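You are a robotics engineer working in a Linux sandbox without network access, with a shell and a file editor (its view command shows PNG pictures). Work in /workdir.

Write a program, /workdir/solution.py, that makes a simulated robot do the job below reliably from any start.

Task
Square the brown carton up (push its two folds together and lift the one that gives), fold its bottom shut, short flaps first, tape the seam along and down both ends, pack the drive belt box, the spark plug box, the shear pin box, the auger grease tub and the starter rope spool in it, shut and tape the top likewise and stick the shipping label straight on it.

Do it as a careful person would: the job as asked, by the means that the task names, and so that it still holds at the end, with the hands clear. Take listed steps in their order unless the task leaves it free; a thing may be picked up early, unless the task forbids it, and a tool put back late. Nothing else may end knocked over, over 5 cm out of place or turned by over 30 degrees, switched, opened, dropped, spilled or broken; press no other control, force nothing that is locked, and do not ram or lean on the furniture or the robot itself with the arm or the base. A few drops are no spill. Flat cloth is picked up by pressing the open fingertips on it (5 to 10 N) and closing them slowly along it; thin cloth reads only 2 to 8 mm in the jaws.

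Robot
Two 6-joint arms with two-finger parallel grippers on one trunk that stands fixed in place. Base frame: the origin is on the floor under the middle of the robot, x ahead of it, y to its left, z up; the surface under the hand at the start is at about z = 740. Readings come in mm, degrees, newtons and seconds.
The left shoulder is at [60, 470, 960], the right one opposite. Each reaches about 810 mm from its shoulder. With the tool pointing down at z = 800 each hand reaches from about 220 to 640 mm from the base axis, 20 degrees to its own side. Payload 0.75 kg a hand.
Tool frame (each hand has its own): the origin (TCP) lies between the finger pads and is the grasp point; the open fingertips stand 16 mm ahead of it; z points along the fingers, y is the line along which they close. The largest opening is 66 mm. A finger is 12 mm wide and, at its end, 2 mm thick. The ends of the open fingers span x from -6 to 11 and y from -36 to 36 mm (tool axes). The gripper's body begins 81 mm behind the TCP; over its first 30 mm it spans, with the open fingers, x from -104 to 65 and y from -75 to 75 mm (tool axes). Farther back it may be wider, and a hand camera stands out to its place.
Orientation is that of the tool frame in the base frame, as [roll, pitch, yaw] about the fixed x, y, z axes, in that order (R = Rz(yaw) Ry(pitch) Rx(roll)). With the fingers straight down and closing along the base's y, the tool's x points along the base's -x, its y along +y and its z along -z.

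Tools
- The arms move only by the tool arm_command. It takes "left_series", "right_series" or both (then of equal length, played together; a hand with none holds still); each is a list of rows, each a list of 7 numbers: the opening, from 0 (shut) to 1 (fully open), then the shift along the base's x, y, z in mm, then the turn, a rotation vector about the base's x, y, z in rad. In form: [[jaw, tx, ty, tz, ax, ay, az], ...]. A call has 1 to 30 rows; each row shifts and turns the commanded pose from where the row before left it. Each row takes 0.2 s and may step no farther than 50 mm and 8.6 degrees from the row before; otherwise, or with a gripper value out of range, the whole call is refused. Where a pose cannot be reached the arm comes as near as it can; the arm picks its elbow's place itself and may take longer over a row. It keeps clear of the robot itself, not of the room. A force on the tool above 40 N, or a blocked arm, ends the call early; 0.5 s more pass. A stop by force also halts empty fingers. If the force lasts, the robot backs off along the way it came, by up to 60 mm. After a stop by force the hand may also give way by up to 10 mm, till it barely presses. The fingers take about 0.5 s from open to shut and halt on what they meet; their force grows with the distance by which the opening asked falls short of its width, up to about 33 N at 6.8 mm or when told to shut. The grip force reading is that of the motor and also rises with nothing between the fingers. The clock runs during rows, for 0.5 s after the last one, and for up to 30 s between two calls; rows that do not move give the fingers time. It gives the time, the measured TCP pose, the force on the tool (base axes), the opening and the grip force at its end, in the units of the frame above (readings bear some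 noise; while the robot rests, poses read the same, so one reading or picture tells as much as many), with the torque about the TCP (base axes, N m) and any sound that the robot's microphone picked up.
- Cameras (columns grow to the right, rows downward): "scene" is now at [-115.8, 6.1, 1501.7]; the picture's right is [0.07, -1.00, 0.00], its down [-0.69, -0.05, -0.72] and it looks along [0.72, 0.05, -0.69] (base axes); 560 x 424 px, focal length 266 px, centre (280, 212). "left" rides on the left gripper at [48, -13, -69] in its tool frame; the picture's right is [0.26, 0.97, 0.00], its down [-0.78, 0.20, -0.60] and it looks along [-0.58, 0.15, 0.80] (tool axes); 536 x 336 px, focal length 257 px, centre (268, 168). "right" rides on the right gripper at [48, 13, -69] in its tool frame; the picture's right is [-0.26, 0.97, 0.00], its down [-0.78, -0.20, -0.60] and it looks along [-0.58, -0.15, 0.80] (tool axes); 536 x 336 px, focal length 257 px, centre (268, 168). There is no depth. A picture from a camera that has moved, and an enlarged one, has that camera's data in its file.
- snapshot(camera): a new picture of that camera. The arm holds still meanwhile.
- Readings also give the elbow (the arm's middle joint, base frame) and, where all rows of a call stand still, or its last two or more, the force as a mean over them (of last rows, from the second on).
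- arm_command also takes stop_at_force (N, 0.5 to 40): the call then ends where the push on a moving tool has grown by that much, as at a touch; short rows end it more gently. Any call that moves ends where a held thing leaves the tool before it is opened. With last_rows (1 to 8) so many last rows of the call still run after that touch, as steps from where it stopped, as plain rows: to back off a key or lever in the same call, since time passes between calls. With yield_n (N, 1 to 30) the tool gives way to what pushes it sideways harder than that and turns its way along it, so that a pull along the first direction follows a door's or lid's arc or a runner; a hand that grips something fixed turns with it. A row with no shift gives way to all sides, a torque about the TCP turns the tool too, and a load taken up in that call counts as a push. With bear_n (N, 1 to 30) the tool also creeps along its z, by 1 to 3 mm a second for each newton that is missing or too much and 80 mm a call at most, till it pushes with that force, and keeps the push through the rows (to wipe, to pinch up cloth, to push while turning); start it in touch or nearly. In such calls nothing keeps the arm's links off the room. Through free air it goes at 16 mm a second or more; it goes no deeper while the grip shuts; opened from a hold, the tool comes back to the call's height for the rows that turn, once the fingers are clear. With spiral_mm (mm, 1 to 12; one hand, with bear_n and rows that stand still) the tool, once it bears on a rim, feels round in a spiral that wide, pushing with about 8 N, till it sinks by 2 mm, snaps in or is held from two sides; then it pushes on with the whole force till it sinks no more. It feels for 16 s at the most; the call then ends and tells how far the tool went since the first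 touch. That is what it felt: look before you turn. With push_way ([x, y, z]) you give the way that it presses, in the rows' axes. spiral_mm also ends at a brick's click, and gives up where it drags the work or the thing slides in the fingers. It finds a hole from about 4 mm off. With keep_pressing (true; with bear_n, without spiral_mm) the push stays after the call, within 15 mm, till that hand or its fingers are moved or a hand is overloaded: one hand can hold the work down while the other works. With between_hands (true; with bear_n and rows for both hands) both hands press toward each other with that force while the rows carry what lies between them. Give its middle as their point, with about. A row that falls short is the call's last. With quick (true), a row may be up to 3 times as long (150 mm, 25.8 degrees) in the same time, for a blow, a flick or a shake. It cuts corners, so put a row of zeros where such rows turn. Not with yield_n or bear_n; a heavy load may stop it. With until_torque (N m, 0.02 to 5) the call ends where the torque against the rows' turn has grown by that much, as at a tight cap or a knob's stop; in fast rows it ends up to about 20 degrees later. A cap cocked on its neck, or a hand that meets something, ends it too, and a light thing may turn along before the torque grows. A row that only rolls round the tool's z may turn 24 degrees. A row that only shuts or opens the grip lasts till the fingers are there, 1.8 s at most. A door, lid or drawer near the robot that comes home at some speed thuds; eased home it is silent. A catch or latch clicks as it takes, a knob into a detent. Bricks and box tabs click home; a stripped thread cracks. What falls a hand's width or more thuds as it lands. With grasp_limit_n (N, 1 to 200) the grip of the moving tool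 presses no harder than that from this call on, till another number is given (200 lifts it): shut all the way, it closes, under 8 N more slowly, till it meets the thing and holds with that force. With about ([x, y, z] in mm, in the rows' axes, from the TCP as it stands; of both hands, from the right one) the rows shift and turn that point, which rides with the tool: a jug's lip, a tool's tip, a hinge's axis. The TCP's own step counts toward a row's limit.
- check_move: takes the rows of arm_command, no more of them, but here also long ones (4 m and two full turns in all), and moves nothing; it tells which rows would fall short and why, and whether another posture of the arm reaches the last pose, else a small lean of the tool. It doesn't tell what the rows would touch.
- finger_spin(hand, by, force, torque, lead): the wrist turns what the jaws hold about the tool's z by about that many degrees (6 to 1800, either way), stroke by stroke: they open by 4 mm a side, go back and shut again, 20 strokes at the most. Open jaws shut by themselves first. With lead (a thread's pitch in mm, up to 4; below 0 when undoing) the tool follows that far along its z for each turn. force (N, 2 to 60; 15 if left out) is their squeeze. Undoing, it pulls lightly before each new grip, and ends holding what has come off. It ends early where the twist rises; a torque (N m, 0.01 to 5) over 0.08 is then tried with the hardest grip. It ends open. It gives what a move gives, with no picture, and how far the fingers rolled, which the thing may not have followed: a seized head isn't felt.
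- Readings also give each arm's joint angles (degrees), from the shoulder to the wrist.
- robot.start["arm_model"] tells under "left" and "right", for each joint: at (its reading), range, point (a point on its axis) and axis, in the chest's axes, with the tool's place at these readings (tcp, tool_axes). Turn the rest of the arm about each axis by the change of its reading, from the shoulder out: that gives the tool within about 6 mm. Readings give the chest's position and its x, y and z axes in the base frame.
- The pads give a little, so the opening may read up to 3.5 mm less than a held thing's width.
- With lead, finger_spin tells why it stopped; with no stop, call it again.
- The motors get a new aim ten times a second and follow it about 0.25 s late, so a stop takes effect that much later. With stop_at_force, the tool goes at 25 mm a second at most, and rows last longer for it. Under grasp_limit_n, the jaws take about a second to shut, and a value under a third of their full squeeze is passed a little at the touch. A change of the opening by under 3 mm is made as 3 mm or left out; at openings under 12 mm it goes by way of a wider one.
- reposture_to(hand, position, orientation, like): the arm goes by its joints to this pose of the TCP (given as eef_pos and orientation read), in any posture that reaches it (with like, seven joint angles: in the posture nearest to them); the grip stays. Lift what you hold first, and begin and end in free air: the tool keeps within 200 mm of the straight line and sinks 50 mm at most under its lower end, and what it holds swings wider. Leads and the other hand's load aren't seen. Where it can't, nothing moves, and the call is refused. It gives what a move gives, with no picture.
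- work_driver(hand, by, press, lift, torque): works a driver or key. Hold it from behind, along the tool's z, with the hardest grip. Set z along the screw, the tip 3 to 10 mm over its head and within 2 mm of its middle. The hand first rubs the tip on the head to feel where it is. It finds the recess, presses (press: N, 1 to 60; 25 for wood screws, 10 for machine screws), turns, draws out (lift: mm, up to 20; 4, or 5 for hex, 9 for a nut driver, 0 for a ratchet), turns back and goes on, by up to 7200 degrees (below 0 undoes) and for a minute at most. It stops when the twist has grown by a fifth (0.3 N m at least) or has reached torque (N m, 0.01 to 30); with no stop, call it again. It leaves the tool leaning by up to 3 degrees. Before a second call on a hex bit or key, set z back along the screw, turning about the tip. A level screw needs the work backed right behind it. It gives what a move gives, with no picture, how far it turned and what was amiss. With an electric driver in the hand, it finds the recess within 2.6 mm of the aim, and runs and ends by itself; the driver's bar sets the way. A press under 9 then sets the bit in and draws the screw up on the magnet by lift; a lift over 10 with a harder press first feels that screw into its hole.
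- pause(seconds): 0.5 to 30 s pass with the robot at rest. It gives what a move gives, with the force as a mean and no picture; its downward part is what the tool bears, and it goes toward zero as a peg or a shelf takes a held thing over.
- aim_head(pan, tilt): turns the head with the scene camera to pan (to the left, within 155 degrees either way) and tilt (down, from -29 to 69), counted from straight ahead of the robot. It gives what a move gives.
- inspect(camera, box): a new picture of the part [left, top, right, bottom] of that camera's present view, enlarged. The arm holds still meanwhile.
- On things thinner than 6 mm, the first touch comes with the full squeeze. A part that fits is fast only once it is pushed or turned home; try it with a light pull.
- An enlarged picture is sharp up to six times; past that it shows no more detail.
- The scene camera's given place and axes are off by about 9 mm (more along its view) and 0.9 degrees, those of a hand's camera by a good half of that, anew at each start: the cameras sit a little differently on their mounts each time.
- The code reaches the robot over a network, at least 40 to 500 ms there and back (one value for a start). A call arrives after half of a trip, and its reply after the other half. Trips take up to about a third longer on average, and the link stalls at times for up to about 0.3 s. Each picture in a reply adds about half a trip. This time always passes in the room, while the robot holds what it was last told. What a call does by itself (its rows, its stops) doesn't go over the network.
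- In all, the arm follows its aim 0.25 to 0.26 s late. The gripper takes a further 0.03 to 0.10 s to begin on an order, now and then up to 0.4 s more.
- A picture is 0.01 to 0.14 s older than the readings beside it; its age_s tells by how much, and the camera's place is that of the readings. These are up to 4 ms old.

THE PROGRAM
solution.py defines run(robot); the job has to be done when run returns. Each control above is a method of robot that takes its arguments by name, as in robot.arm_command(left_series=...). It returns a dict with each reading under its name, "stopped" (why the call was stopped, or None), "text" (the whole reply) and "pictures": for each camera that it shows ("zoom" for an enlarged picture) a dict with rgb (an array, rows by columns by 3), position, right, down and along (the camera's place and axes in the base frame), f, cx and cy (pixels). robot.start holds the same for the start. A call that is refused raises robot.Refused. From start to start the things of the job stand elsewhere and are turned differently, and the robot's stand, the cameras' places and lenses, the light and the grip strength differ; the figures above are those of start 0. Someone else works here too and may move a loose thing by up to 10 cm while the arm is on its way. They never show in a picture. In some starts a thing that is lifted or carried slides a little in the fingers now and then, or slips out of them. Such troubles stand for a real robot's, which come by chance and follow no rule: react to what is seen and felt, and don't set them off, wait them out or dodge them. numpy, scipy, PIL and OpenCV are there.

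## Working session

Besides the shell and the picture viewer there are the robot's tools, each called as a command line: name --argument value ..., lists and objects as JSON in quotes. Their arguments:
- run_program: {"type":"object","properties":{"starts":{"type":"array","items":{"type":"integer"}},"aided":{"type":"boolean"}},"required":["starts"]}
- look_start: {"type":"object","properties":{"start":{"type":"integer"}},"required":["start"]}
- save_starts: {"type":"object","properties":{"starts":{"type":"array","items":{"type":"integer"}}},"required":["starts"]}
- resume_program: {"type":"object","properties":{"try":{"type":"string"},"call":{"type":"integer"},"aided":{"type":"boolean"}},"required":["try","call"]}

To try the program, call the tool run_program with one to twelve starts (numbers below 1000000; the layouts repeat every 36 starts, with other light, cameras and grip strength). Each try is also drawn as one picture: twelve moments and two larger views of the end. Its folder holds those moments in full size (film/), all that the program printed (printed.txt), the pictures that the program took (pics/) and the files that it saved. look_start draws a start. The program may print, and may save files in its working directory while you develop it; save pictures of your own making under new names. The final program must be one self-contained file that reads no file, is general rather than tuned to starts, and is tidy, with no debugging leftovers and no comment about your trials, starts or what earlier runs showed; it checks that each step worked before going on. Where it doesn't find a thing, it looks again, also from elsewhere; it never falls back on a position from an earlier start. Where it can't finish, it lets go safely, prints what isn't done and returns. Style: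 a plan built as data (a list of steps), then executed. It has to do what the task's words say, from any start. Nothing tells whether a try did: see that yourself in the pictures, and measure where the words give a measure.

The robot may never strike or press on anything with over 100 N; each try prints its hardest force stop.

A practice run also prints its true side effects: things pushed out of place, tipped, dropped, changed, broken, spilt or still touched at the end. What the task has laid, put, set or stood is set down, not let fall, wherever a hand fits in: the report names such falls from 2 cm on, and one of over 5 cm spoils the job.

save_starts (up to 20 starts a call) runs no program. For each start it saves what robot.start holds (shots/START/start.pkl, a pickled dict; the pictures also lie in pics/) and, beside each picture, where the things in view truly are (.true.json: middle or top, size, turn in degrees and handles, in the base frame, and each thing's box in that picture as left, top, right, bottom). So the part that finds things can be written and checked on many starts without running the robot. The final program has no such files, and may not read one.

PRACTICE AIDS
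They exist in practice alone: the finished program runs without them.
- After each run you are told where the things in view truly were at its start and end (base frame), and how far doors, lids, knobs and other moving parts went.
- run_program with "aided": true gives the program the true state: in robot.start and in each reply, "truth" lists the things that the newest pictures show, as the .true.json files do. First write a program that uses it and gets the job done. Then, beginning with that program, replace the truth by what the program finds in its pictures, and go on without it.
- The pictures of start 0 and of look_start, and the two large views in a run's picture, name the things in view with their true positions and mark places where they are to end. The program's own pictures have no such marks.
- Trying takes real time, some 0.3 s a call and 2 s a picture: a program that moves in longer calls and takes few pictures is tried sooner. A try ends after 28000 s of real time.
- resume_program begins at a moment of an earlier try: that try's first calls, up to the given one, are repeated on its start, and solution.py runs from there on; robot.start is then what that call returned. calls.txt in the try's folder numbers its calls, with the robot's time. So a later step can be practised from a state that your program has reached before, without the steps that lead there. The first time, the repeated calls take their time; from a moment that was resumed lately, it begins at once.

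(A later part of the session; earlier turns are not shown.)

```bash
cd /workdir; python3 -c "
import json,pickle
for s in range(36):
    t=json.load(open(f'shots/{s}/pics/000_scene.true.json'))['things']
    d=pickle.load(open(f'shots/{s}/start.pkl','rb'))
    print('---',s,d['left_eef_pos'],d['right_eef_pos'],d['head pan, tilt'],d['pictures']['scene']['position'],d['pictures']['scene']['f'],d['pictures']['left']['f'],d['pictures']['right']['f'])
    for x in t:
        if 'flap' in x['name']: continue
        print('   ',x['name'],x.get('centre',x.get('top')),x.get('size'),x.get('yaw'),x.get('now',''),x.get('pivot',''))
"
```

```text
--- 0 [373.5, 309.9, 1007.3] [352.0, -32.0, 990.3] [3.8, 43.9] [-115.8    6.1 1501.7] 266.2 257.0 257.0
    brown carton [420.0, 70.0, 742.0] [220.0, 101.0, 4.0] -90.0  
    drive belt box [434.0, 257.0, 753.0] [115.0, 48.0, 26.0] -105.0  
    brown carton inside [375.0, 70.0, 818.0] [208.0, 138.0] -90.0  
    spark plug box [329.0, 259.0, 752.0] [86.0, 26.0, 24.0] 2.0  
    shear pin box [340.0, 403.0, 754.0] [64.0, 42.0, 28.0] -39.0  
    auger grease tub [611.0, 201.0, 758.0] [49.0, 49.0, 36.0] -91.0  
    starter rope spool [482.0, 389.0, 755.0] [48.0, 48.0, 30.0] 95.0  
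    shipping label [565.0, -275.0, 815.0] [76.0, 114.0, 0.0] -90.0  
    brown carton back wall [420.0, -80.0, 751.0] None None 178.0 [420.0, -190.0, 749.0]
    brown carton left wall [420.0, 105.0, 748.0] None None 2.0 [420.0, 30.0, 749.0]
--- 1 [348.6, 231.0, 1009.5] [341.3, -93.6, 1017.0] [2.0, 58.5] [-131.9    2.7 1480.5] 248.1 257.0 257.0
    brown carton [420.0, -30.0, 742.0] [220.0, 101.0, 4.0] -90.0  
    drive belt box [629.0, 228.0, 753.0] [115.0, 48.0, 26.0] 94.0  
    brown carton inside [375.0, -30.0, 818.0] [208.0, 138.0] -90.0  
    spark plug box [302.0, 290.0, 752.0] [86.0, 26.0, 24.0] 116.0  
    shear pin box [448.0, 153.0, 754.0] [64.0, 42.0, 28.0] 47.0  
    auger grease tub [603.0, 82.0, 758.0] [49.0, 49.0, 36.0] -11.0  
    starter rope spool [474.0, 320.0, 755.0] [48.0, 48.0, 30.0] 6.0  
    shipping label [565.0, -375.0, 815.0] [76.0, 114.0, 0.0] -90.0  
    brown carton back wall [420.0, -180.0, 751.0] None None 178.0 [420.0, -290.0, 749.0]
    brown carton left wall [420.0, 5.0, 748.0] None None 2.0 [420.0, -70.0, 749.0]
--- 2 [432.9, 395.4, 1007.7] [288.6, -31.0, 1065.6] [6.2, 47.4] [-119.6    9.5 1496.2] 249.0 257.0 257.0
    drive belt box [479.0, 335.0, 753.0] [115.0, 48.0, 26.0] 58.0  
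    brown carton inside [239.0, 85.0, 818.0] [208.0, 138.0] -89.0  
    spark plug box [261.0, 391.0, 752.0] [86.0, 26.0, 24.0] 124.0  
    shear pin box [369.0, 271.0, 754.0] [64.0, 42.0, 28.0] 32.0  
    auger grease tub [611.0, 334.0, 758.0] [49.0, 49.0, 36.0] -3.0  
    starter rope spool [494.0, 72.0, 755.0] [48.0, 48.0, 30.0] -51.0  
    shipping label [514.0, -250.0, 815.0] [76.0, 114.0, 0.0] -78.0  
    brown carton back wall [286.0, -65.0, 751.0] None None 178.0 [288.0, -175.0, 749.0]
    brown carton left wall [283.0, 120.0, 748.0] None None 2.0 [285.0, 45.0, 749.0]
    label feeder [539.0, -244.0, 777.0] [120.0, 118.0, 75.0] -78.0  
    leaflet [758.0, 136.0, 873.0] [420.0, 193.0, 265.0] -92.0  
--- 3 [389.7, 232.4, 1020.3] [351.0, -44.5, 970.6] [13.7, 56.2] [-128.6   19.1 1479.3] 216.0 257.0 257.0
    drive belt box [306.0, 386.0, 753.0] [115.0, 48.0, 26.0] 144.0  
    brown carton inside [338.0, 1.0, 818.0] [208.0, 138.0] -78.0  
    spark plug box [317.0, 224.0, 752.0] [86.0, 26.0, 24.0] -9.0  
    shear pin box [594.0, 245.0, 754.0] [64.0, 42.0, 28.0] 140.0  
    auger grease tub [424.0, 194.0, 758.0] [49.0, 49.0, 36.0] -105.0  
    starter rope spool [443.0, 292.0, 755.0] [48.0, 48.0, 30.0] -46.0  
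    shipping label [451.0, -316.0, 815.0] [76.0, 114.0, 0.0] -80.0  
    brown carton left wall [374.0, 45.0, 748.0] None None 2.0 [390.0, -29.0, 749.0]
    brown carton back wall [414.0, -136.0, 751.0] None None 178.0 [437.0, -244.0, 749.0]
    label feeder [477.0, -311.0, 777.0] [120.0, 118.0, 75.0] -80.0  
--- 4 [386.1, 161.4, 984.6] [333.1, -120.0, 986.0] [6.4, 51.8] [-124.3    9.4 1489.7] 224.7 257.0 257.0
    drive belt box [598.0, 80.0, 753.0] [115.0, 48.0, 26.0] 106.0  
    brown carton inside [260.0, -76.0, 818.0] [208.0, 138.0] -90.0  
    spark plug box [296.0, 106.0, 752.0] [86.0, 26.0, 24.0] 86.0  
    shear pin box [365.0, 388.0, 754.0] [64.0, 42.0, 28.0] 153.0  
    auger grease tub [277.0, 198.0, 758.0] [49.0, 49.0, 36.0] -98.0  
    starter rope spool [487.0, 181.0, 755.0] [48.0, 48.0, 30.0] -157.0  
    shipping label [609.0, -373.0, 815.0] [76.0, 114.0, 0.0] -105.0  
    brown carton left wall [304.0, -41.0, 748.0] None None 2.0 [304.0, -116.0, 749.0]
    brown carton back wall [305.0, -226.0, 751.0] None None 178.0 [305.0, -336.0, 749.0]
    red tape gun [374.0, -477.0, 769.0] [307.0, 125.0, 58.0] 1.0  
--- 5 [372.4, 190.0, 974.9] [269.7, -107.3, 1060.8] [1.3, 49.5] [-121.3    2.  1493.1] 221.7 257.0 257.0
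    brown carton [368.0, -36.0, 742.0] [220.0, 101.0, 4.0] -94.0  
    drive belt box [346.0, 362.0, 753.0] [115.0, 48.0, 26.0] 57.0  
    brown carton inside [323.0, -33.0, 818.0] [208.0, 138.0] -94.0  
    spark plug box [328.0, 210.0, 752.0] [86.0, 26.0, 24.0] -131.0  
    shear pin box [417.0, 136.0, 754.0] [64.0, 42.0, 28.0] 81.0  
    auger grease tub [587.0, 110.0, 758.0] [49.0, 49.0, 36.0] -40.0  
    starter rope spool [230.0, 234.0, 755.0] [48.0, 48.0, 30.0] -158.0  
    shipping label [436.0, -360.0, 815.0] [76.0, 114.0, 0.0] -99.0  
    brown carton left wall [370.0, -1.0, 748.0] None None 2.0 [365.0, -76.0, 749.0]
    brown carton back wall [358.0, -186.0, 751.0] None None 178.0 [351.0, -296.0, 749.0]
--- 6 [346.2, 234.9, 995.3] [284.8, -55.2, 1067.2] [1.3, 45.2] [-116.9    2.2 1499.7] 217.7 257.0 257.0
    brown carton [370.0, 20.0, 742.0] [220.0, 101.0, 4.0] -90.0  
    drive belt box [566.0, 201.0, 753.0] [115.0, 48.0, 26.0] -13.0  
    brown carton inside [325.0, 20.0, 818.0] [208.0, 138.0] -90.0  
    spark plug box [455.0, 364.0, 752.0] [86.0, 26.0, 24.0] -70.0  
    shear pin box [335.0, 215.0, 754.0] [64.0, 42.0, 28.0] -98.0  
    auger grease tub [568.0, 305.0, 758.0] [49.0, 49.0, 36.0] -45.0  
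    starter rope spool [384.0, 391.0, 755.0] [48.0, 48.0, 30.0] -14.0  
    shipping label [515.0, -325.0, 815.0] [76.0, 114.0, 0.0] -90.0  
    brown carton left wall [370.0, 55.0, 748.0] None None 2.0 [370.0, -20.0, 749.0]
    brown carton back wall [370.0, -130.0, 751.0] None None 178.0 [370.0, -240.0, 749.0]
--- 7 [379.5, 176.0, 980.2] [338.6, -101.7, 1014.4] [-6.4, 47.0] [-119.1   -9.8 1496.9] 285.0 257.0 257.0
    brown carton [361.0, -49.0, 742.0] [220.0, 101.0, 4.0] -94.0  
    drive belt box [575.0, -54.0, 753.0] [115.0, 48.0, 26.0] -91.0  
    brown carton inside [317.0, -46.0, 818.0] [208.0, 138.0] -94.0  
    spark plug box [276.0, 212.0, 752.0] [86.0, 26.0, 24.0] 24.0  
    shear pin box [568.0, 87.0, 754.0] [64.0, 42.0, 28.0] -40.0  
    auger grease tub [379.0, 324.0, 758.0] [49.0, 49.0, 36.0] 127.0  
    starter rope spool [500.0, 297.0, 755.0] [48.0, 48.0, 30.0] 39.0  
    shipping label [517.0, -362.0, 815.0] [76.0, 114.0, 0.0] -72.0  
    brown carton back wall [351.0, -199.0, 751.0] None None 178.0 [343.0, -309.0, 749.0]
    brown carton left wall [363.0, -14.0, 748.0] None None 2.0 [358.0, -89.0, 749.0]
--- 8 [329.2, 131.5, 1041.5] [367.9, -198.5, 989.2] [-7.0, 49.4] [-121.8  -10.4 1493.2] 285.1 257.0 257.0
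    brown carton [435.0, -110.0, 742.0] [220.0, 101.0, 4.0] -110.0  
    drive belt box [281.0, 197.0, 753.0] [115.0, 48.0, 26.0] -164.0  
    brown carton inside [394.0, -95.0, 818.0] [208.0, 138.0] -110.0  
    spark plug box [449.0, 177.0, 752.0] [86.0, 26.0, 24.0] 99.0  
    shear pin box [620.0, 128.0, 754.0] [64.0, 42.0, 28.0] -89.0  
    auger grease tub [283.0, 70.0, 758.0] [49.0, 49.0, 36.0] 80.0  
    starter rope spool [526.0, 68.0, 755.0] [48.0, 48.0, 30.0] -173.0  
    shipping label [612.0, -409.0, 815.0] [76.0, 114.0, 0.0] -101.0  
    brown carton back wall [384.0, -251.0, 751.0] None None 178.0 [347.0, -355.0, 749.0]
    brown carton left wall [447.0, -77.0, 748.0] None None 2.0 [422.0, -148.0, 749.0]
--- 9 [380.6, 417.6, 1023.9] [353.9, 8.3, 969.6] [4.9, 49.9] [-121.9    7.3 1492.5] 210.8 257.0 257.0
    brown carton [362.0, 107.0, 742.0] [220.0, 101.0, 4.0] -109.0  
    drive belt box [449.0, 456.0, 753.0] [115.0, 48.0, 26.0] 131.0  
    brown carton inside [320.0, 122.0, 818.0] [208.0, 138.0] -109.0  
    spark plug box [406.0, 284.0, 752.0] [86.0, 26.0, 24.0] -138.0  
    shear pin box [547.0, 233.0, 754.0] [64.0, 42.0, 28.0] 103.0  
    auger grease tub [246.0, 317.0, 758.0] [49.0, 49.0, 36.0] 63.0  
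    starter rope spool [513.0, 336.0, 755.0] [48.0, 48.0, 30.0] 124.0  
    shipping label [584.0, -224.0, 815.0] [76.0, 114.0, 0.0] -113.0  
    brown carton back wall [313.0, -34.0, 751.0] None None 178.0 [276.0, -138.0, 749.0]
    brown carton left wall [373.0, 140.0, 748.0] None None 2.0 [349.0, 69.0, 749.0]
--- 10 [343.1, 239.7, 982.4] [350.5, -48.8, 993.7] [6.5, 56.9] [-130.4    8.7 1482.7] 261.3 257.0 257.0
    brown carton [421.0, 40.0, 742.0] [220.0, 101.0, 4.0] -72.0  
    drive belt box [286.0, 427.0, 753.0] [115.0, 48.0, 26.0] -60.0  
    brown carton inside [378.0, 27.0, 818.0] [208.0, 138.0] -72.0  
    spark plug box [242.0, 304.0, 752.0] [86.0, 26.0, 24.0] 118.0  
    shear pin box [465.0, 245.0, 754.0] [64.0, 42.0, 28.0] -165.0  
    auger grease tub [404.0, 352.0, 758.0] [49.0, 49.0, 36.0] -16.0  
    starter rope spool [565.0, 239.0, 755.0] [48.0, 48.0, 30.0] -54.0  
    shipping label [571.0, -274.0, 815.0] [76.0, 114.0, 0.0] -98.0  
    brown carton back wall [466.0, -103.0, 751.0] None None 178.0 [499.0, -208.0, 749.0]
    brown carton left wall [410.0, 74.0, 748.0] None None 2.0 [433.0, 2.0, 749.0]
--- 11 [342.5, 239.4, 1014.9] [348.9, -60.1, 1015.0] [14.1, 53.9] [-128.6   19.8 1486.7] 223.7 257.0 257.0
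    brown carton [453.0, 62.0, 742.0] [220.0, 101.0, 4.0] -85.0  
    drive belt box [654.0, 187.0, 753.0] [115.0, 48.0, 26.0] -36.0  
    brown carton inside [409.0, 59.0, 818.0] [208.0, 138.0] -85.0  
    spark plug box [360.0, 354.0, 752.0] [86.0, 26.0, 24.0] -71.0  
    shear pin box [666.0, 321.0, 754.0] [64.0, 42.0, 28.0] 45.0  
    auger grease tub [438.0, 287.0, 758.0] [49.0, 49.0, 36.0] 108.0  
    starter rope spool [523.0, 357.0, 755.0] [48.0, 48.0, 30.0] -30.0  
    shipping label [703.0, -266.0, 815.0] [76.0, 114.0, 0.0] -95.0  
    brown carton back wall [465.0, -87.0, 751.0] None None 178.0 [474.0, -197.0, 749.0]
    brown carton left wall [450.0, 97.0, 748.0] None None 2.0 [456.0, 23.0, 749.0]
--- 12 [354.8, 221.1, 1024.1] [280.9, -72.4, 1056.3] [2.5, 52.9] [-125.1    3.6 1488.1] 266.3 257.0 257.0
    drive belt box [614.0, 325.0, 753.0] [115.0, 48.0, 26.0] 156.0  
    brown carton inside [532.0, -55.0, 818.0] [208.0, 138.0] 173.0  
    spark plug box [325.0, 185.0, 752.0] [86.0, 26.0, 24.0] 154.0  
    shear pin box [417.0, 109.0, 754.0] [64.0, 42.0, 28.0] -95.0  
    auger grease tub [420.0, 404.0, 758.0] [49.0, 49.0, 36.0] 136.0  
    starter rope spool [387.0, 259.0, 755.0] [48.0, 48.0, 30.0] 101.0  
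    shipping label [565.0, -325.0, 815.0] [76.0, 114.0, 0.0] -90.0  
    brown carton back wall [377.0, -80.0, 751.0] None None 178.0 [268.0, -65.0, 749.0]
    brown carton left wall [561.0, -104.0, 748.0] None None 2.0 [487.0, -94.0, 749.0]
--- 13 [286.7, 46.4, 1070.2] [315.9, -160.4, 1033.3] [-18.0, 45.0] [-121.   -27.9 1500. ] 214.8 257.0 257.0
    drive belt box [504.0, 67.0, 753.0] [115.0, 48.0, 26.0] -2.0  
    brown carton inside [247.0, -113.0, 818.0] [208.0, 138.0] -85.0  
    spark plug box [280.0, 248.0, 752.0] [86.0, 26.0, 24.0] 13.0  
    shear pin box [343.0, 109.0, 754.0] [64.0, 42.0, 28.0] 177.0  
    auger grease tub [509.0, -67.0, 758.0] [49.0, 49.0, 36.0] 106.0  
    starter rope spool [474.0, 193.0, 755.0] [48.0, 48.0, 30.0] -142.0  
    shipping label [618.0, -436.0, 815.0] [76.0, 114.0, 0.0] -71.0  
    brown carton back wall [304.0, -258.0, 751.0] None None 178.0 [313.0, -368.0, 749.0]
    brown carton left wall [289.0, -74.0, 748.0] None None 2.0 [295.0, -149.0, 749.0]
--- 14 [418.4, 263.6, 1029.7] [344.1, -81.4, 978.9] [9.2, 44.5] [-117.4   14.5 1500.7] 222.5 257.0 257.0
    brown carton [420.0, 20.0, 742.0] [220.0, 101.0, 4.0] -90.0  
    drive belt box [533.0, 337.0, 753.0] [115.0, 48.0, 26.0] -123.0  
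    brown carton inside [375.0, 20.0, 818.0] [208.0, 138.0] -90.0  
    spark plug box [312.0, 309.0, 752.0] [86.0, 26.0, 24.0] -84.0  
    shear pin box [604.0, 69.0, 754.0] [64.0, 42.0, 28.0] 104.0  
    auger grease tub [260.0, 204.0, 758.0] [49.0, 49.0, 36.0] 137.0  
    starter rope spool [579.0, 180.0, 755.0] [48.0, 48.0, 30.0] -38.0  
    shipping label [565.0, -325.0, 815.0] [76.0, 114.0, 0.0] -90.0  
    brown carton back wall [420.0, -130.0, 751.0] None None 178.0 [420.0, -240.0, 749.0]
    brown carton left wall [420.0, 55.0, 748.0] None None 2.0 [420.0, -20.0, 749.0]
--- 15 [391.6, 146.2, 974.4] [356.9, -217.0, 985.9] [-22.2, 52.3] [-130.5  -31.1 1488.9] 226.1 257.0 257.0
    brown carton [380.0, -81.0, 742.0] [220.0, 101.0, 4.0] -105.0  
    drive belt box [580.0, -104.0, 753.0] [115.0, 48.0, 26.0] 99.0  
    brown carton inside [337.0, -69.0, 818.0] [208.0, 138.0] -105.0  
    spark plug box [290.0, 197.0, 752.0] [86.0, 26.0, 24.0] -141.0  
    shear pin box [264.0, 106.0, 754.0] [64.0, 42.0, 28.0] -53.0  
    auger grease tub [417.0, 126.0, 758.0] [49.0, 49.0, 36.0] 57.0  
    starter rope spool [516.0, 88.0, 755.0] [48.0, 48.0, 30.0] 66.0  
    shipping label [587.0, -446.0, 815.0] [76.0, 114.0, 0.0] -110.0  
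    brown carton back wall [341.0, -226.0, 751.0] None None 178.0 [313.0, -332.0, 749.0]
    brown carton left wall [389.0, -47.0, 748.0] None None 2.0 [370.0, -119.0, 749.0]
    red tape gun [365.0, -426.0, 769.0] [307.0, 125.0, 58.0] 9.0  
--- 16 [346.1, 77.1, 1040.7] [324.0, -143.2, 1053.9] [-5.4, 43.8] [-115.9   -8.5 1501.9] 220.1 257.0 257.0
    drive belt box [493.0, 115.0, 753.0] [115.0, 48.0, 26.0] -90.0  
    brown carton inside [310.0, -109.0, 818.0] [208.0, 138.0] -105.0  
    spark plug box [348.0, 73.0, 752.0] [86.0, 26.0, 24.0] 31.0  
    shear pin box [376.0, 188.0, 754.0] [64.0, 42.0, 28.0] 113.0  
    auger grease tub [594.0, 245.0, 758.0] [49.0, 49.0, 36.0] 10.0  
    starter rope spool [279.0, 186.0, 755.0] [48.0, 48.0, 30.0] 127.0  
    shipping label [580.0, -445.0, 815.0] [76.0, 114.0, 0.0] -74.0  
    brown carton left wall [363.0, -87.0, 748.0] None None 2.0 [343.0, -159.0, 749.0]
    brown carton back wall [314.0, -265.0, 751.0] None None 178.0 [285.0, -371.0, 749.0]
    leaflet [710.0, -38.0, 873.0] [420.0, 193.0, 265.0] -97.0  
--- 17 [407.2, 262.8, 1003.3] [334.3, -116.7, 988.3] [-0.5, 57.3] [-1.305e+02 -5.000e-01  1.482e+03] 265.3 257.0 257.0
    drive belt box [622.0, 79.0, 753.0] [115.0, 48.0, 26.0] -84.0  
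    brown carton inside [322.0, -25.0, 818.0] [208.0, 138.0] -83.0  
    spark plug box [289.0, 264.0, 752.0] [86.0, 26.0, 24.0] -65.0  
    shear pin box [369.0, 203.0, 754.0] [64.0, 42.0, 28.0] -173.0  
    auger grease tub [590.0, 252.0, 758.0] [49.0, 49.0, 36.0] 149.0  
    starter rope spool [393.0, 343.0, 755.0] [48.0, 48.0, 30.0] -142.0  
    shipping label [653.0, -327.0, 815.0] [76.0, 114.0, 0.0] -82.0  
    brown carton back wall [386.0, -167.0, 751.0] None None 178.0 [400.0, -277.0, 749.0]
    brown carton left wall [362.0, 16.0, 748.0] None None 2.0 [371.0, -58.0, 749.0]
    red tape gun [436.0, -359.0, 769.0] [307.0, 125.0, 58.0] 6.0  
--- 18 [316.1, 160.4, 1069.0] [325.0, -140.2, 1034.3] [-9.3, 58.8] [-133.3  -12.1 1480.1] 234.5 257.0 257.0
    brown carton [431.0, -11.0, 742.0] [220.0, 101.0, 4.0] -82.0  
    drive belt box [271.0, 302.0, 753.0] [115.0, 48.0, 26.0] 99.0  
    brown carton inside [387.0, -18.0, 818.0] [208.0, 138.0] -82.0  
    spark plug box [483.0, 262.0, 752.0] [86.0, 26.0, 24.0] -173.0  
    shear pin box [218.0, 47.0, 754.0] [64.0, 42.0, 28.0] 82.0  
    auger grease tub [596.0, -55.0, 758.0] [49.0, 49.0, 36.0] 33.0  
    starter rope spool [365.0, 240.0, 755.0] [48.0, 48.0, 30.0] 125.0  
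    shipping label [567.0, -380.0, 815.0] [76.0, 114.0, 0.0] -88.0  
    brown carton back wall [453.0, -160.0, 751.0] None None 178.0 [469.0, -268.0, 749.0]
    brown carton left wall [426.0, 23.0, 748.0] None None 2.0 [437.0, -51.0, 749.0]
--- 19 [262.1, 125.3, 1076.3] [270.4, -105.2, 1065.1] [3.1, 55.9] [-128.8    4.2 1483.9] 237.7 257.0 257.0
    brown carton [400.0, -55.0, 742.0] [220.0, 101.0, 4.0] -74.0  
    drive belt box [588.0, 92.0, 753.0] [115.0, 48.0, 26.0] -31.0  
    brown carton inside [357.0, -67.0, 818.0] [208.0, 138.0] -74.0  
    spark plug box [350.0, 163.0, 752.0] [86.0, 26.0, 24.0] -85.0  
    shear pin box [452.0, 161.0, 754.0] [64.0, 42.0, 28.0] -67.0  
    auger grease tub [614.0, -78.0, 758.0] [49.0, 49.0, 36.0] 52.0  
    starter rope spool [329.0, 279.0, 755.0] [48.0, 48.0, 30.0] -101.0  
    shipping label [553.0, -369.0, 815.0] [76.0, 114.0, 0.0] -92.0  
    brown carton left wall [390.0, -21.0, 748.0] None None 2.0 [411.0, -93.0, 749.0]
    brown carton back wall [441.0, -199.0, 751.0] None None 178.0 [471.0, -305.0, 749.0]
--- 20 [399.1, 289.2, 1030.6] [348.4, -62.9, 1020.4] [9.1, 49.2] [-122.    13.7 1493.6] 264.7 257.0 257.0
    drive belt box [488.0, 151.0, 753.0] [115.0, 48.0, 26.0] 138.0  
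    brown carton inside [267.0, 1.0, 818.0] [208.0, 138.0] -69.0  
    spark plug box [526.0, 319.0, 752.0] [86.0, 26.0, 24.0] 122.0  
    shear pin box [380.0, 220.0, 754.0] [64.0, 42.0, 28.0] -113.0  
    auger grease tub [602.0, 136.0, 758.0] [49.0, 49.0, 36.0] 69.0  
    starter rope spool [272.0, 270.0, 755.0] [48.0, 48.0, 30.0] 84.0  
    shipping label [501.0, -301.0, 815.0] [76.0, 114.0, 0.0] -103.0  
    brown carton back wall [361.0, -123.0, 751.0] None None 178.0 [400.0, -226.0, 749.0]
    brown carton left wall [296.0, 50.0, 748.0] None None 2.0 [323.0, -20.0, 749.0]
    label feeder [526.0, -307.0, 777.0] [120.0, 118.0, 75.0] -103.0  
--- 21 [311.3, 169.3, 1062.8] [398.3, -126.1, 972.2] [12.8, 45.3] [-119.1   20.  1499.5] 236.5 257.0 257.0
    brown carton [404.0, -7.0, 742.0] [220.0, 101.0, 4.0] -90.0  
    drive belt box [486.0, 378.0, 753.0] [115.0, 48.0, 26.0] -20.0  
    brown carton inside [359.0, -7.0, 818.0] [208.0, 138.0] -90.0  
    spark plug box [555.0, 232.0, 752.0] [86.0, 26.0, 24.0] 143.0  
    shear pin box [352.0, 229.0, 754.0] [64.0, 42.0, 28.0] -177.0  
    auger grease tub [466.0, 240.0, 758.0] [49.0, 49.0, 36.0] -174.0  
    starter rope spool [222.0, 149.0, 755.0] [48.0, 48.0, 30.0] 144.0  
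    shipping label [565.0, -312.0, 815.0] [76.0, 114.0, 0.0] -91.0  
    brown carton back wall [404.0, -156.0, 751.0] None None 178.0 [404.0, -266.0, 749.0]
    brown carton left wall [404.0, 29.0, 748.0] None None 2.0 [404.0, -46.0, 749.0]
--- 22 [407.8, 311.2, 1080.6] [285.9, -47.7, 1039.6] [5.0, 60.2] [-134.6    6.4 1478.2] 229.3 257.0 257.0
    drive belt box [562.0, 139.0, 753.0] [115.0, 48.0, 26.0] -174.0  
    brown carton inside [325.0, 70.0, 818.0] [208.0, 138.0] -90.0  
    spark plug box [374.0, 417.0, 752.0] [86.0, 26.0, 24.0] 113.0  
    shear pin box [587.0, 270.0, 754.0] [64.0, 42.0, 28.0] -155.0  
    auger grease tub [540.0, 34.0, 758.0] [49.0, 49.0, 36.0] -16.0  
    starter rope spool [289.0, 379.0, 755.0] [48.0, 48.0, 30.0] -103.0  
    shipping label [515.0, -275.0, 815.0] [76.0, 114.0, 0.0] -90.0  
    brown carton back wall [370.0, -80.0, 751.0] None None 178.0 [370.0, -190.0, 749.0]
    brown carton left wall [370.0, 105.0, 748.0] None None 2.0 [370.0, 30.0, 749.0]
    label feeder [541.0, -275.0, 777.0] [120.0, 118.0, 75.0] -90.0  
--- 23 [383.2, 166.8, 980.7] [336.6, -110.7, 1024.1] [5.9, 51.0] [-123.3    8.7 1490.9] 272.4 257.0 257.0
    drive belt box [260.0, 209.0, 753.0] [115.0, 48.0, 26.0] -97.0  
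    brown carton inside [246.0, -48.0, 818.0] [208.0, 138.0] -74.0  
    spark plug box [400.0, 164.0, 752.0] [86.0, 26.0, 24.0] -137.0  
    shear pin box [538.0, 169.0, 754.0] [64.0, 42.0, 28.0] -107.0  
    auger grease tub [591.0, 7.0, 758.0] [49.0, 49.0, 36.0] -153.0  
    starter rope spool [445.0, 372.0, 755.0] [48.0, 48.0, 30.0] -148.0  
    shipping label [508.0, -327.0, 815.0] [76.0, 114.0, 0.0] -126.0  
    brown carton back wall [330.0, -180.0, 751.0] None None 178.0 [360.0, -286.0, 749.0]
    brown carton left wall [279.0, -2.0, 748.0] None None 2.0 [300.0, -74.0, 749.0]
    label feeder [529.0, -342.0, 777.0] [120.0, 118.0, 75.0] -126.0  
--- 24 [371.4, 247.5, 1008.3] [288.9, -25.7, 1042.6] [11.4, 52.2] [-125.9   16.3 1489.1] 231.1 257.0 257.0
    drive belt box [509.0, 263.0, 753.0] [115.0, 48.0, 26.0] -109.0  
    brown carton inside [454.0, 3.0, 818.0] [208.0, 138.0] -157.0  
    spark plug box [426.0, 397.0, 752.0] [86.0, 26.0, 24.0] -84.0  
    shear pin box [379.0, 196.0, 754.0] [64.0, 42.0, 28.0] -34.0  
    auger grease tub [291.0, 352.0, 758.0] [49.0, 49.0, 36.0] 169.0  
    starter rope spool [234.0, 183.0, 755.0] [48.0, 48.0, 30.0] 106.0  
    shipping label [515.0, -275.0, 815.0] [76.0, 114.0, 0.0] -90.0  
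    brown carton back wall [332.0, -96.0, 751.0] None None 178.0 [230.0, -138.0, 749.0]
    brown carton left wall [503.0, -25.0, 748.0] None None 2.0 [434.0, -54.0, 749.0]
    label feeder [541.0, -275.0, 777.0] [120.0, 118.0, 75.0] -90.0  
--- 25 [349.0, 473.2, 1003.1] [288.9, 18.8, 948.6] [15.0, 55.9] [-131.3   20.3 1483.9] 219.6 257.0 257.0
    drive belt box [506.0, 413.0, 753.0] [115.0, 48.0, 26.0] -163.0  
    brown carton inside [280.0, 125.0, 818.0] [208.0, 138.0] -64.0  
    spark plug box [354.0, 330.0, 752.0] [86.0, 26.0, 24.0] -163.0  
    shear pin box [258.0, 322.0, 754.0] [64.0, 42.0, 28.0] -16.0  
    auger grease tub [530.0, 243.0, 758.0] [49.0, 49.0, 36.0] -173.0  
    starter rope spool [373.0, 468.0, 755.0] [48.0, 48.0, 30.0] -52.0  
    shipping label [581.0, -237.0, 815.0] [76.0, 114.0, 0.0] -72.0  
    brown carton back wall [385.0, 9.0, 751.0] None None 178.0 [433.0, -90.0, 749.0]
    brown carton left wall [305.0, 176.0, 748.0] None None 2.0 [338.0, 108.0, 749.0]
    label feeder [605.0, -229.0, 777.0] [120.0, 118.0, 75.0] -72.0  
--- 26 [317.8, 156.7, 1056.3] [277.3, -84.7, 1053.9] [1.6, 52.6] [-124.7    2.4 1488.6] 215.9 257.0 257.0
    brown carton [351.0, -41.0, 742.0] [220.0, 101.0, 4.0] -92.0  
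    drive belt box [525.0, 167.0, 753.0] [115.0, 48.0, 26.0] -12.0  
    brown carton inside [306.0, -40.0, 818.0] [208.0, 138.0] -92.0  
    spark plug box [422.0, 324.0, 752.0] [86.0, 26.0, 24.0] -43.0  
    shear pin box [408.0, 175.0, 754.0] [64.0, 42.0, 28.0] -139.0  
    auger grease tub [280.0, 129.0, 758.0] [49.0, 49.0, 36.0] 131.0  
    starter rope spool [618.0, 287.0, 755.0] [48.0, 48.0, 30.0] 146.0  
    shipping label [645.0, -336.0, 815.0] [76.0, 114.0, 0.0] -121.0  
    brown carton left wall [352.0, -6.0, 748.0] None None 2.0 [350.0, -81.0, 749.0]
    brown carton back wall [347.0, -191.0, 751.0] None None 178.0 [344.0, -301.0, 749.0]
--- 27 [363.2, 206.8, 971.7] [277.5, -83.6, 1054.8] [-9.7, 51.7] [-124.8  -13.9 1489.8] 223.5 257.0 257.0
    brown carton [402.0, -13.0, 742.0] [220.0, 101.0, 4.0] -113.0  
    drive belt box [593.0, 304.0, 753.0] [115.0, 48.0, 26.0] -73.0  
    brown carton inside [361.0, 4.0, 818.0] [208.0, 138.0] -113.0  
    spark plug box [321.0, 209.0, 752.0] [86.0, 26.0, 24.0] 85.0  
    shear pin box [629.0, 82.0, 754.0] [64.0, 42.0, 28.0] -69.0  
    auger grease tub [594.0, -106.0, 758.0] [49.0, 49.0, 36.0] 19.0  
    starter rope spool [429.0, 282.0, 755.0] [48.0, 48.0, 30.0] 9.0  
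    shipping label [559.0, -314.0, 815.0] [76.0, 114.0, 0.0] -66.0  
    brown carton left wall [416.0, 19.0, 748.0] None None 2.0 [387.0, -50.0, 749.0]
    brown carton back wall [344.0, -152.0, 751.0] None None 178.0 [301.0, -253.0, 749.0]
--- 28 [461.8, 339.0, 994.3] [289.2, -23.2, 1039.4] [0.2, 46.3] [-1.1790e+02  3.0000e-01  1.4979e+03] 278.1 257.0 257.0
    brown carton [442.0, 9.0, 742.0] [220.0, 101.0, 4.0] -81.0  
    drive belt box [613.0, 302.0, 753.0] [115.0, 48.0, 26.0] 86.0  
    brown carton inside [398.0, 2.0, 818.0] [208.0, 138.0] -81.0  
    spark plug box [356.0, 289.0, 752.0] [86.0, 26.0, 24.0] -67.0  
    shear pin box [232.0, 370.0, 754.0] [64.0, 42.0, 28.0] -44.0  
    auger grease tub [458.0, 248.0, 758.0] [49.0, 49.0, 36.0] 145.0  
    starter rope spool [434.0, 365.0, 755.0] [48.0, 48.0, 30.0] 161.0  
    shipping label [474.0, -314.0, 815.0] [76.0, 114.0, 0.0] -86.0  
    brown carton left wall [437.0, 43.0, 748.0] None None 2.0 [448.0, -31.0, 749.0]
    brown carton back wall [464.0, -139.0, 751.0] None None 178.0 [481.0, -248.0, 749.0]
--- 29 [321.9, 147.0, 1050.9] [314.9, -161.0, 1039.9] [3.4, 40.6] [-112.8    5.6 1507.1] 227.8 257.0 257.0
    brown carton [385.0, -47.0, 742.0] [220.0, 101.0, 4.0] -71.0  
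    drive belt box [589.0, 136.0, 753.0] [115.0, 48.0, 26.0] -164.0  
    brown carton inside [342.0, -62.0, 818.0] [208.0, 138.0] -71.0  
    spark plug box [311.0, 332.0, 752.0] [86.0, 26.0, 24.0] -144.0  
    shear pin box [362.0, 189.0, 754.0] [64.0, 42.0, 28.0] -124.0  
    auger grease tub [470.0, 241.0, 758.0] [49.0, 49.0, 36.0] 97.0  
    starter rope spool [574.0, -25.0, 755.0] [48.0, 48.0, 30.0] 66.0  
    shipping label [551.0, -354.0, 815.0] [76.0, 114.0, 0.0] -100.0  
    brown carton back wall [433.0, -189.0, 751.0] None None 178.0 [468.0, -293.0, 749.0]
    brown carton left wall [373.0, -14.0, 748.0] None None 2.0 [398.0, -85.0, 749.0]
--- 30 [395.6, 222.2, 975.9] [337.1, -108.6, 1026.5] [3.5, 49.6] [-121.5    5.2 1492.9] 249.8 257.0 257.0
    brown carton [419.0, -112.0, 742.0] [220.0, 101.0, 4.0] -88.0  
    drive belt box [323.0, 132.0, 753.0] [115.0, 48.0, 26.0] 115.0  
    brown carton inside [375.0, -114.0, 818.0] [208.0, 138.0] -88.0  
    spark plug box [312.0, 251.0, 752.0] [86.0, 26.0, 24.0] 123.0  
    shear pin box [434.0, 341.0, 754.0] [64.0, 42.0, 28.0] -98.0  
    auger grease tub [424.0, 122.0, 758.0] [49.0, 49.0, 36.0] 52.0  
    starter rope spool [528.0, 214.0, 755.0] [48.0, 48.0, 30.0] -25.0  
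    shipping label [615.0, -375.0, 815.0] [76.0, 114.0, 0.0] -90.0  
    brown carton left wall [418.0, -77.0, 748.0] None None 2.0 [421.0, -152.0, 749.0]
    brown carton back wall [425.0, -262.0, 751.0] None None 178.0 [429.0, -372.0, 749.0]
--- 31 [430.3, 356.1, 1075.5] [284.2, -58.4, 1059.0] [-3.5, 54.4] [-127.    -4.8 1486. ] 267.1 257.0 257.0
    drive belt box [596.0, 231.0, 753.0] [115.0, 48.0, 26.0] 85.0  
    brown carton inside [335.0, -70.0, 818.0] [208.0, 138.0] -2.0  
    spark plug box [263.0, 361.0, 752.0] [86.0, 26.0, 24.0] -37.0  
    shear pin box [247.0, 209.0, 754.0] [64.0, 42.0, 28.0] -67.0  
    auger grease tub [434.0, 257.0, 758.0] [49.0, 49.0, 36.0] -63.0  
    starter rope spool [428.0, 355.0, 755.0] [48.0, 48.0, 30.0] 158.0  
    shipping label [508.0, -265.0, 815.0] [76.0, 114.0, 0.0] -77.0  
    brown carton left wall [301.0, -24.0, 748.0] None None 2.0 [376.0, -27.0, 749.0]
    brown carton back wall [486.0, -30.0, 751.0] None None 178.0 [596.0, -33.0, 749.0]
    label feeder [533.0, -259.0, 777.0] [120.0, 118.0, 75.0] -77.0  
--- 32 [394.2, 378.1, 1030.3] [289.5, -19.8, 1073.2] [9.6, 49.2] [-122.2   14.4 1493.5] 222.5 257.0 257.0
    drive belt box [540.0, 347.0, 753.0] [115.0, 48.0, 26.0] 165.0  
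    brown carton inside [376.0, 64.0, 818.0] [208.0, 138.0] -78.0  
    spark plug box [261.0, 371.0, 752.0] [86.0, 26.0, 24.0] 17.0  
    shear pin box [270.0, 267.0, 754.0] [64.0, 42.0, 28.0] 174.0  
    auger grease tub [283.0, 198.0, 758.0] [49.0, 49.0, 36.0] -79.0  
    starter rope spool [562.0, 153.0, 755.0] [48.0, 48.0, 30.0] -74.0  
    shipping label [460.0, -314.0, 815.0] [76.0, 114.0, 0.0] -80.0  
    brown carton back wall [451.0, -73.0, 751.0] None None 178.0 [475.0, -180.0, 749.0]
    brown carton left wall [412.0, 108.0, 748.0] None None 2.0 [428.0, 35.0, 749.0]
--- 33 [333.1, 121.2, 1012.9] [332.4, -122.2, 1054.9] [-12.8, 48.7] [-122.5  -19.1 1494.3] 211.5 257.0 257.0
    drive belt box [637.0, 226.0, 753.0] [115.0, 48.0, 26.0] -25.0  
    brown carton inside [317.0, -26.0, 818.0] [208.0, 138.0] -94.0  
    spark plug box [531.0, 76.0, 752.0] [86.0, 26.0, 24.0] 99.0  
    shear pin box [322.0, 157.0, 754.0] [64.0, 42.0, 28.0] 86.0  
    auger grease tub [604.0, -40.0, 758.0] [49.0, 49.0, 36.0] 20.0  
    starter rope spool [400.0, 287.0, 755.0] [48.0, 48.0, 30.0] -13.0  
    shipping label [570.0, -353.0, 815.0] [76.0, 114.0, 0.0] -92.0  
    brown carton left wall [364.0, 5.0, 748.0] None None 2.0 [358.0, -70.0, 749.0]
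    brown carton back wall [350.0, -179.0, 751.0] None None 178.0 [342.0, -289.0, 749.0]
    label feeder [596.0, -354.0, 777.0] [120.0, 118.0, 75.0] -92.0  
--- 34 [421.2, 273.6, 1008.7] [345.1, -79.4, 1013.2] [-0.9, 44.1] [-1.1580e+02 -1.5000e+00  1.5014e+03] 229.2 257.0 257.0
    drive belt box [572.0, -156.0, 753.0] [115.0, 48.0, 26.0] -109.0  
    brown carton inside [291.0, 36.0, 818.0] [208.0, 138.0] -81.0  
    spark plug box [510.0, 172.0, 752.0] [86.0, 26.0, 24.0] -34.0  
    shear pin box [578.0, 28.0, 754.0] [64.0, 42.0, 28.0] 19.0  
    auger grease tub [292.0, 214.0, 758.0] [49.0, 49.0, 36.0] 110.0  
    starter rope spool [336.0, 323.0, 755.0] [48.0, 48.0, 30.0] 145.0  
    shipping label [610.0, -383.0, 815.0] [76.0, 114.0, 0.0] -80.0  
    brown carton back wall [359.0, -104.0, 751.0] None None 178.0 [376.0, -213.0, 749.0]
    brown carton left wall [329.0, 78.0, 748.0] None None 2.0 [341.0, 4.0, 749.0]
    leaflet [741.0, -17.0, 873.0] [420.0, 193.0, 265.0] -92.0  
--- 35 [324.9, 141.4, 1013.6] [434.0, -274.6, 1010.7] [-8.7, 46.7] [-119.4  -13.4 1497.3] 212.6 257.0 257.0
    brown carton [420.0, -80.0, 742.0] [220.0, 101.0, 4.0] -90.0  
    drive belt box [580.0, 174.0, 753.0] [115.0, 48.0, 26.0] -174.0  
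    brown carton inside [375.0, -80.0, 818.0] [208.0, 138.0] -90.0  
    spark plug box [293.0, 197.0, 752.0] [86.0, 26.0, 24.0] 8.0  
    shear pin box [373.0, 73.0, 754.0] [64.0, 42.0, 28.0] 25.0  
    auger grease tub [609.0, -118.0, 758.0] [49.0, 49.0, 36.0] -69.0  
    starter rope spool [542.0, 256.0, 755.0] [48.0, 48.0, 30.0] 88.0  
    shipping label [565.0, -425.0, 815.0] [76.0, 114.0, 0.0] -90.0  
    brown carton back wall [420.0, -230.0, 751.0] None None 178.0 [420.0, -340.0, 749.0]
    label feeder [591.0, -425.0, 777.0] [120.0, 118.0, 75.0] -90.0  
    brown carton left wall [420.0, -45.0, 748.0] None None 2.0 [420.0, -120.0, 749.0]
```

```bash
cd /workdir; mkdir -p v; python3 -c "
import pickle,numpy as np
from PIL import Image
ims=[]
for s in range(12):
    d=pickle.load(open(f'shots/{s}/start.pkl','rb'))
    im=Image.fromarray(d['pictures']['scene']['rgb']).crop((100,110,500,340)).resize((640,368),Image.LANCZOS)
    ims.append(im)
W=Image.new('RGB',(640*3,368*4))
for i,im in enumerate(ims): W.paste(im,(640*(i%3),368*(i//3)))
W.save('v/a.png')
"
```

```text
(no output)
```

View /workdir/v/a.png

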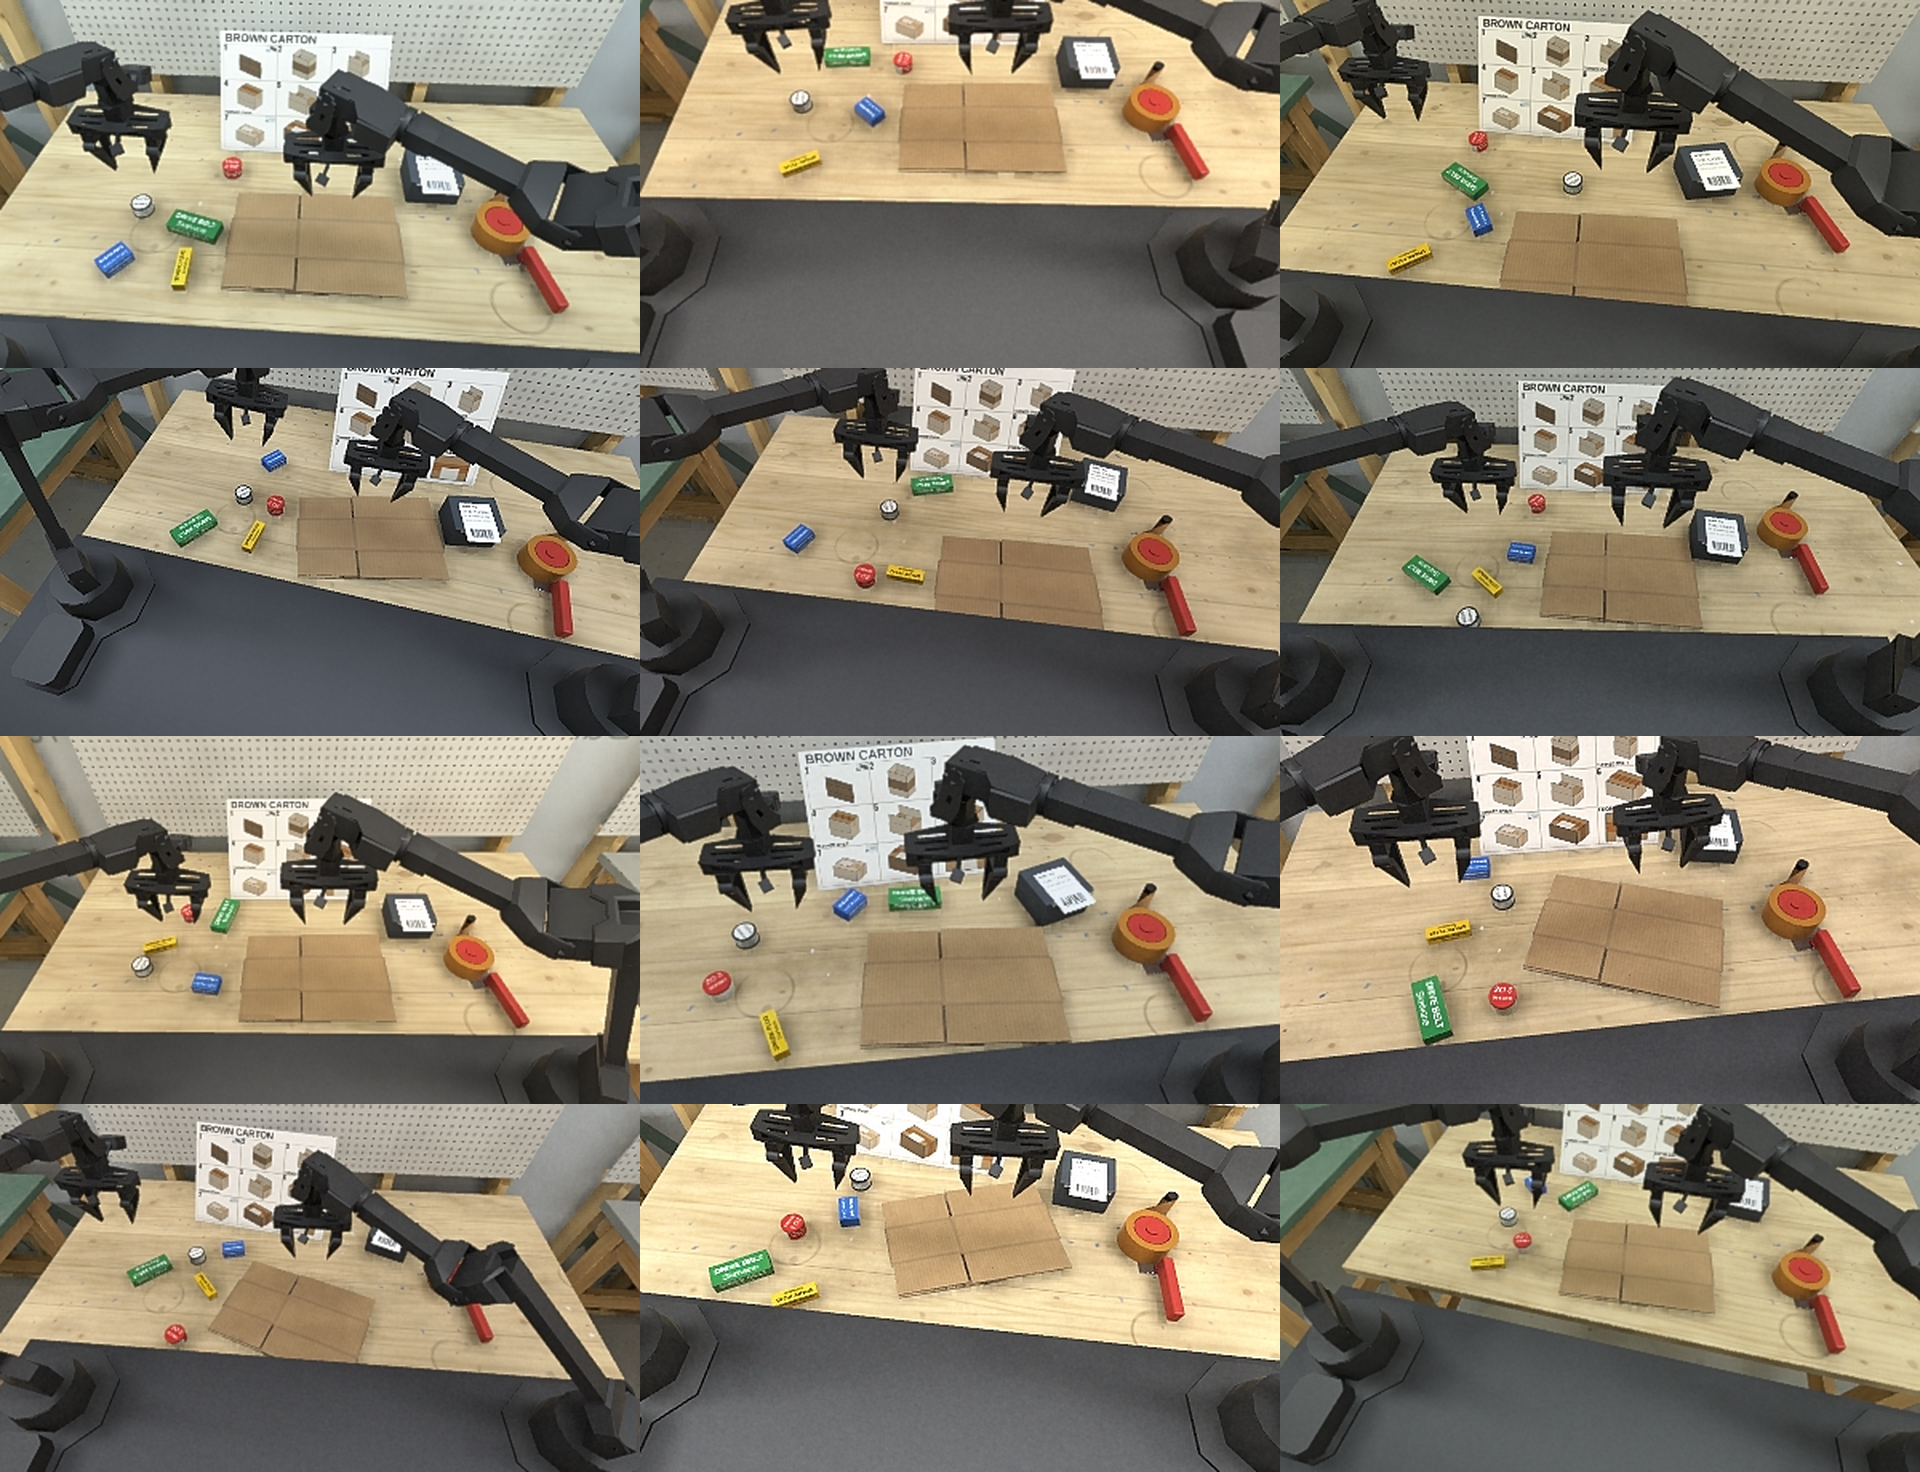

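```bash
cd /workdir; cat > solution.py <<'EOF'
import numpy as np
from PIL import Image
def proj(p, X):
    d = np.array(X, float) - p['position']
    z = d @ p['along']
    return p['cx'] + p['f'] * (d @ p['right']) / z, p['cy'] + p['f'] * (d @ p['down']) / z
def run(robot):
    r = robot.arm_command(left_series=[[1, -10, 25, 10, 0, 0, 0]] * 8, right_series=[[1, -12, -45, 10, 0, 0, 0]] * 8)
    print(r['text'])
    print({k: v for k, v in r.items() if k not in ('pictures', 'text')}, list(r['pictures']))
    r = robot.snapshot(camera='scene')
    print(r['text'])
    p = r['pictures']['scene']
    for name, X, w in [('leaf', (720, 50, 873), 62), ('leafL', (720, 130, 873), 46), ('gun', (430, -400, 760), 60), ('label', (565, -275, 800), 46), ('carton', (420, 0, 745), 70)]:
        u, v = proj(p, X)
        r = robot.inspect(camera='scene', box=[int(u - w), int(v - w * .757), int(u + w), int(v + w * .757)])
        print(r['text'], r['pictures']['zoom']['rgb'].shape, r['pictures']['zoom']['f'], r['pictures']['zoom']['cx'])
    r = robot.inspect(camera='scene', box=[0,0,560,424])
    print(r['text'], r['pictures']['zoom']['rgb'].shape, r['pictures']['zoom']['f'], r['pictures']['zoom']['cx'])
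EOF
```

```text
(no output)
```

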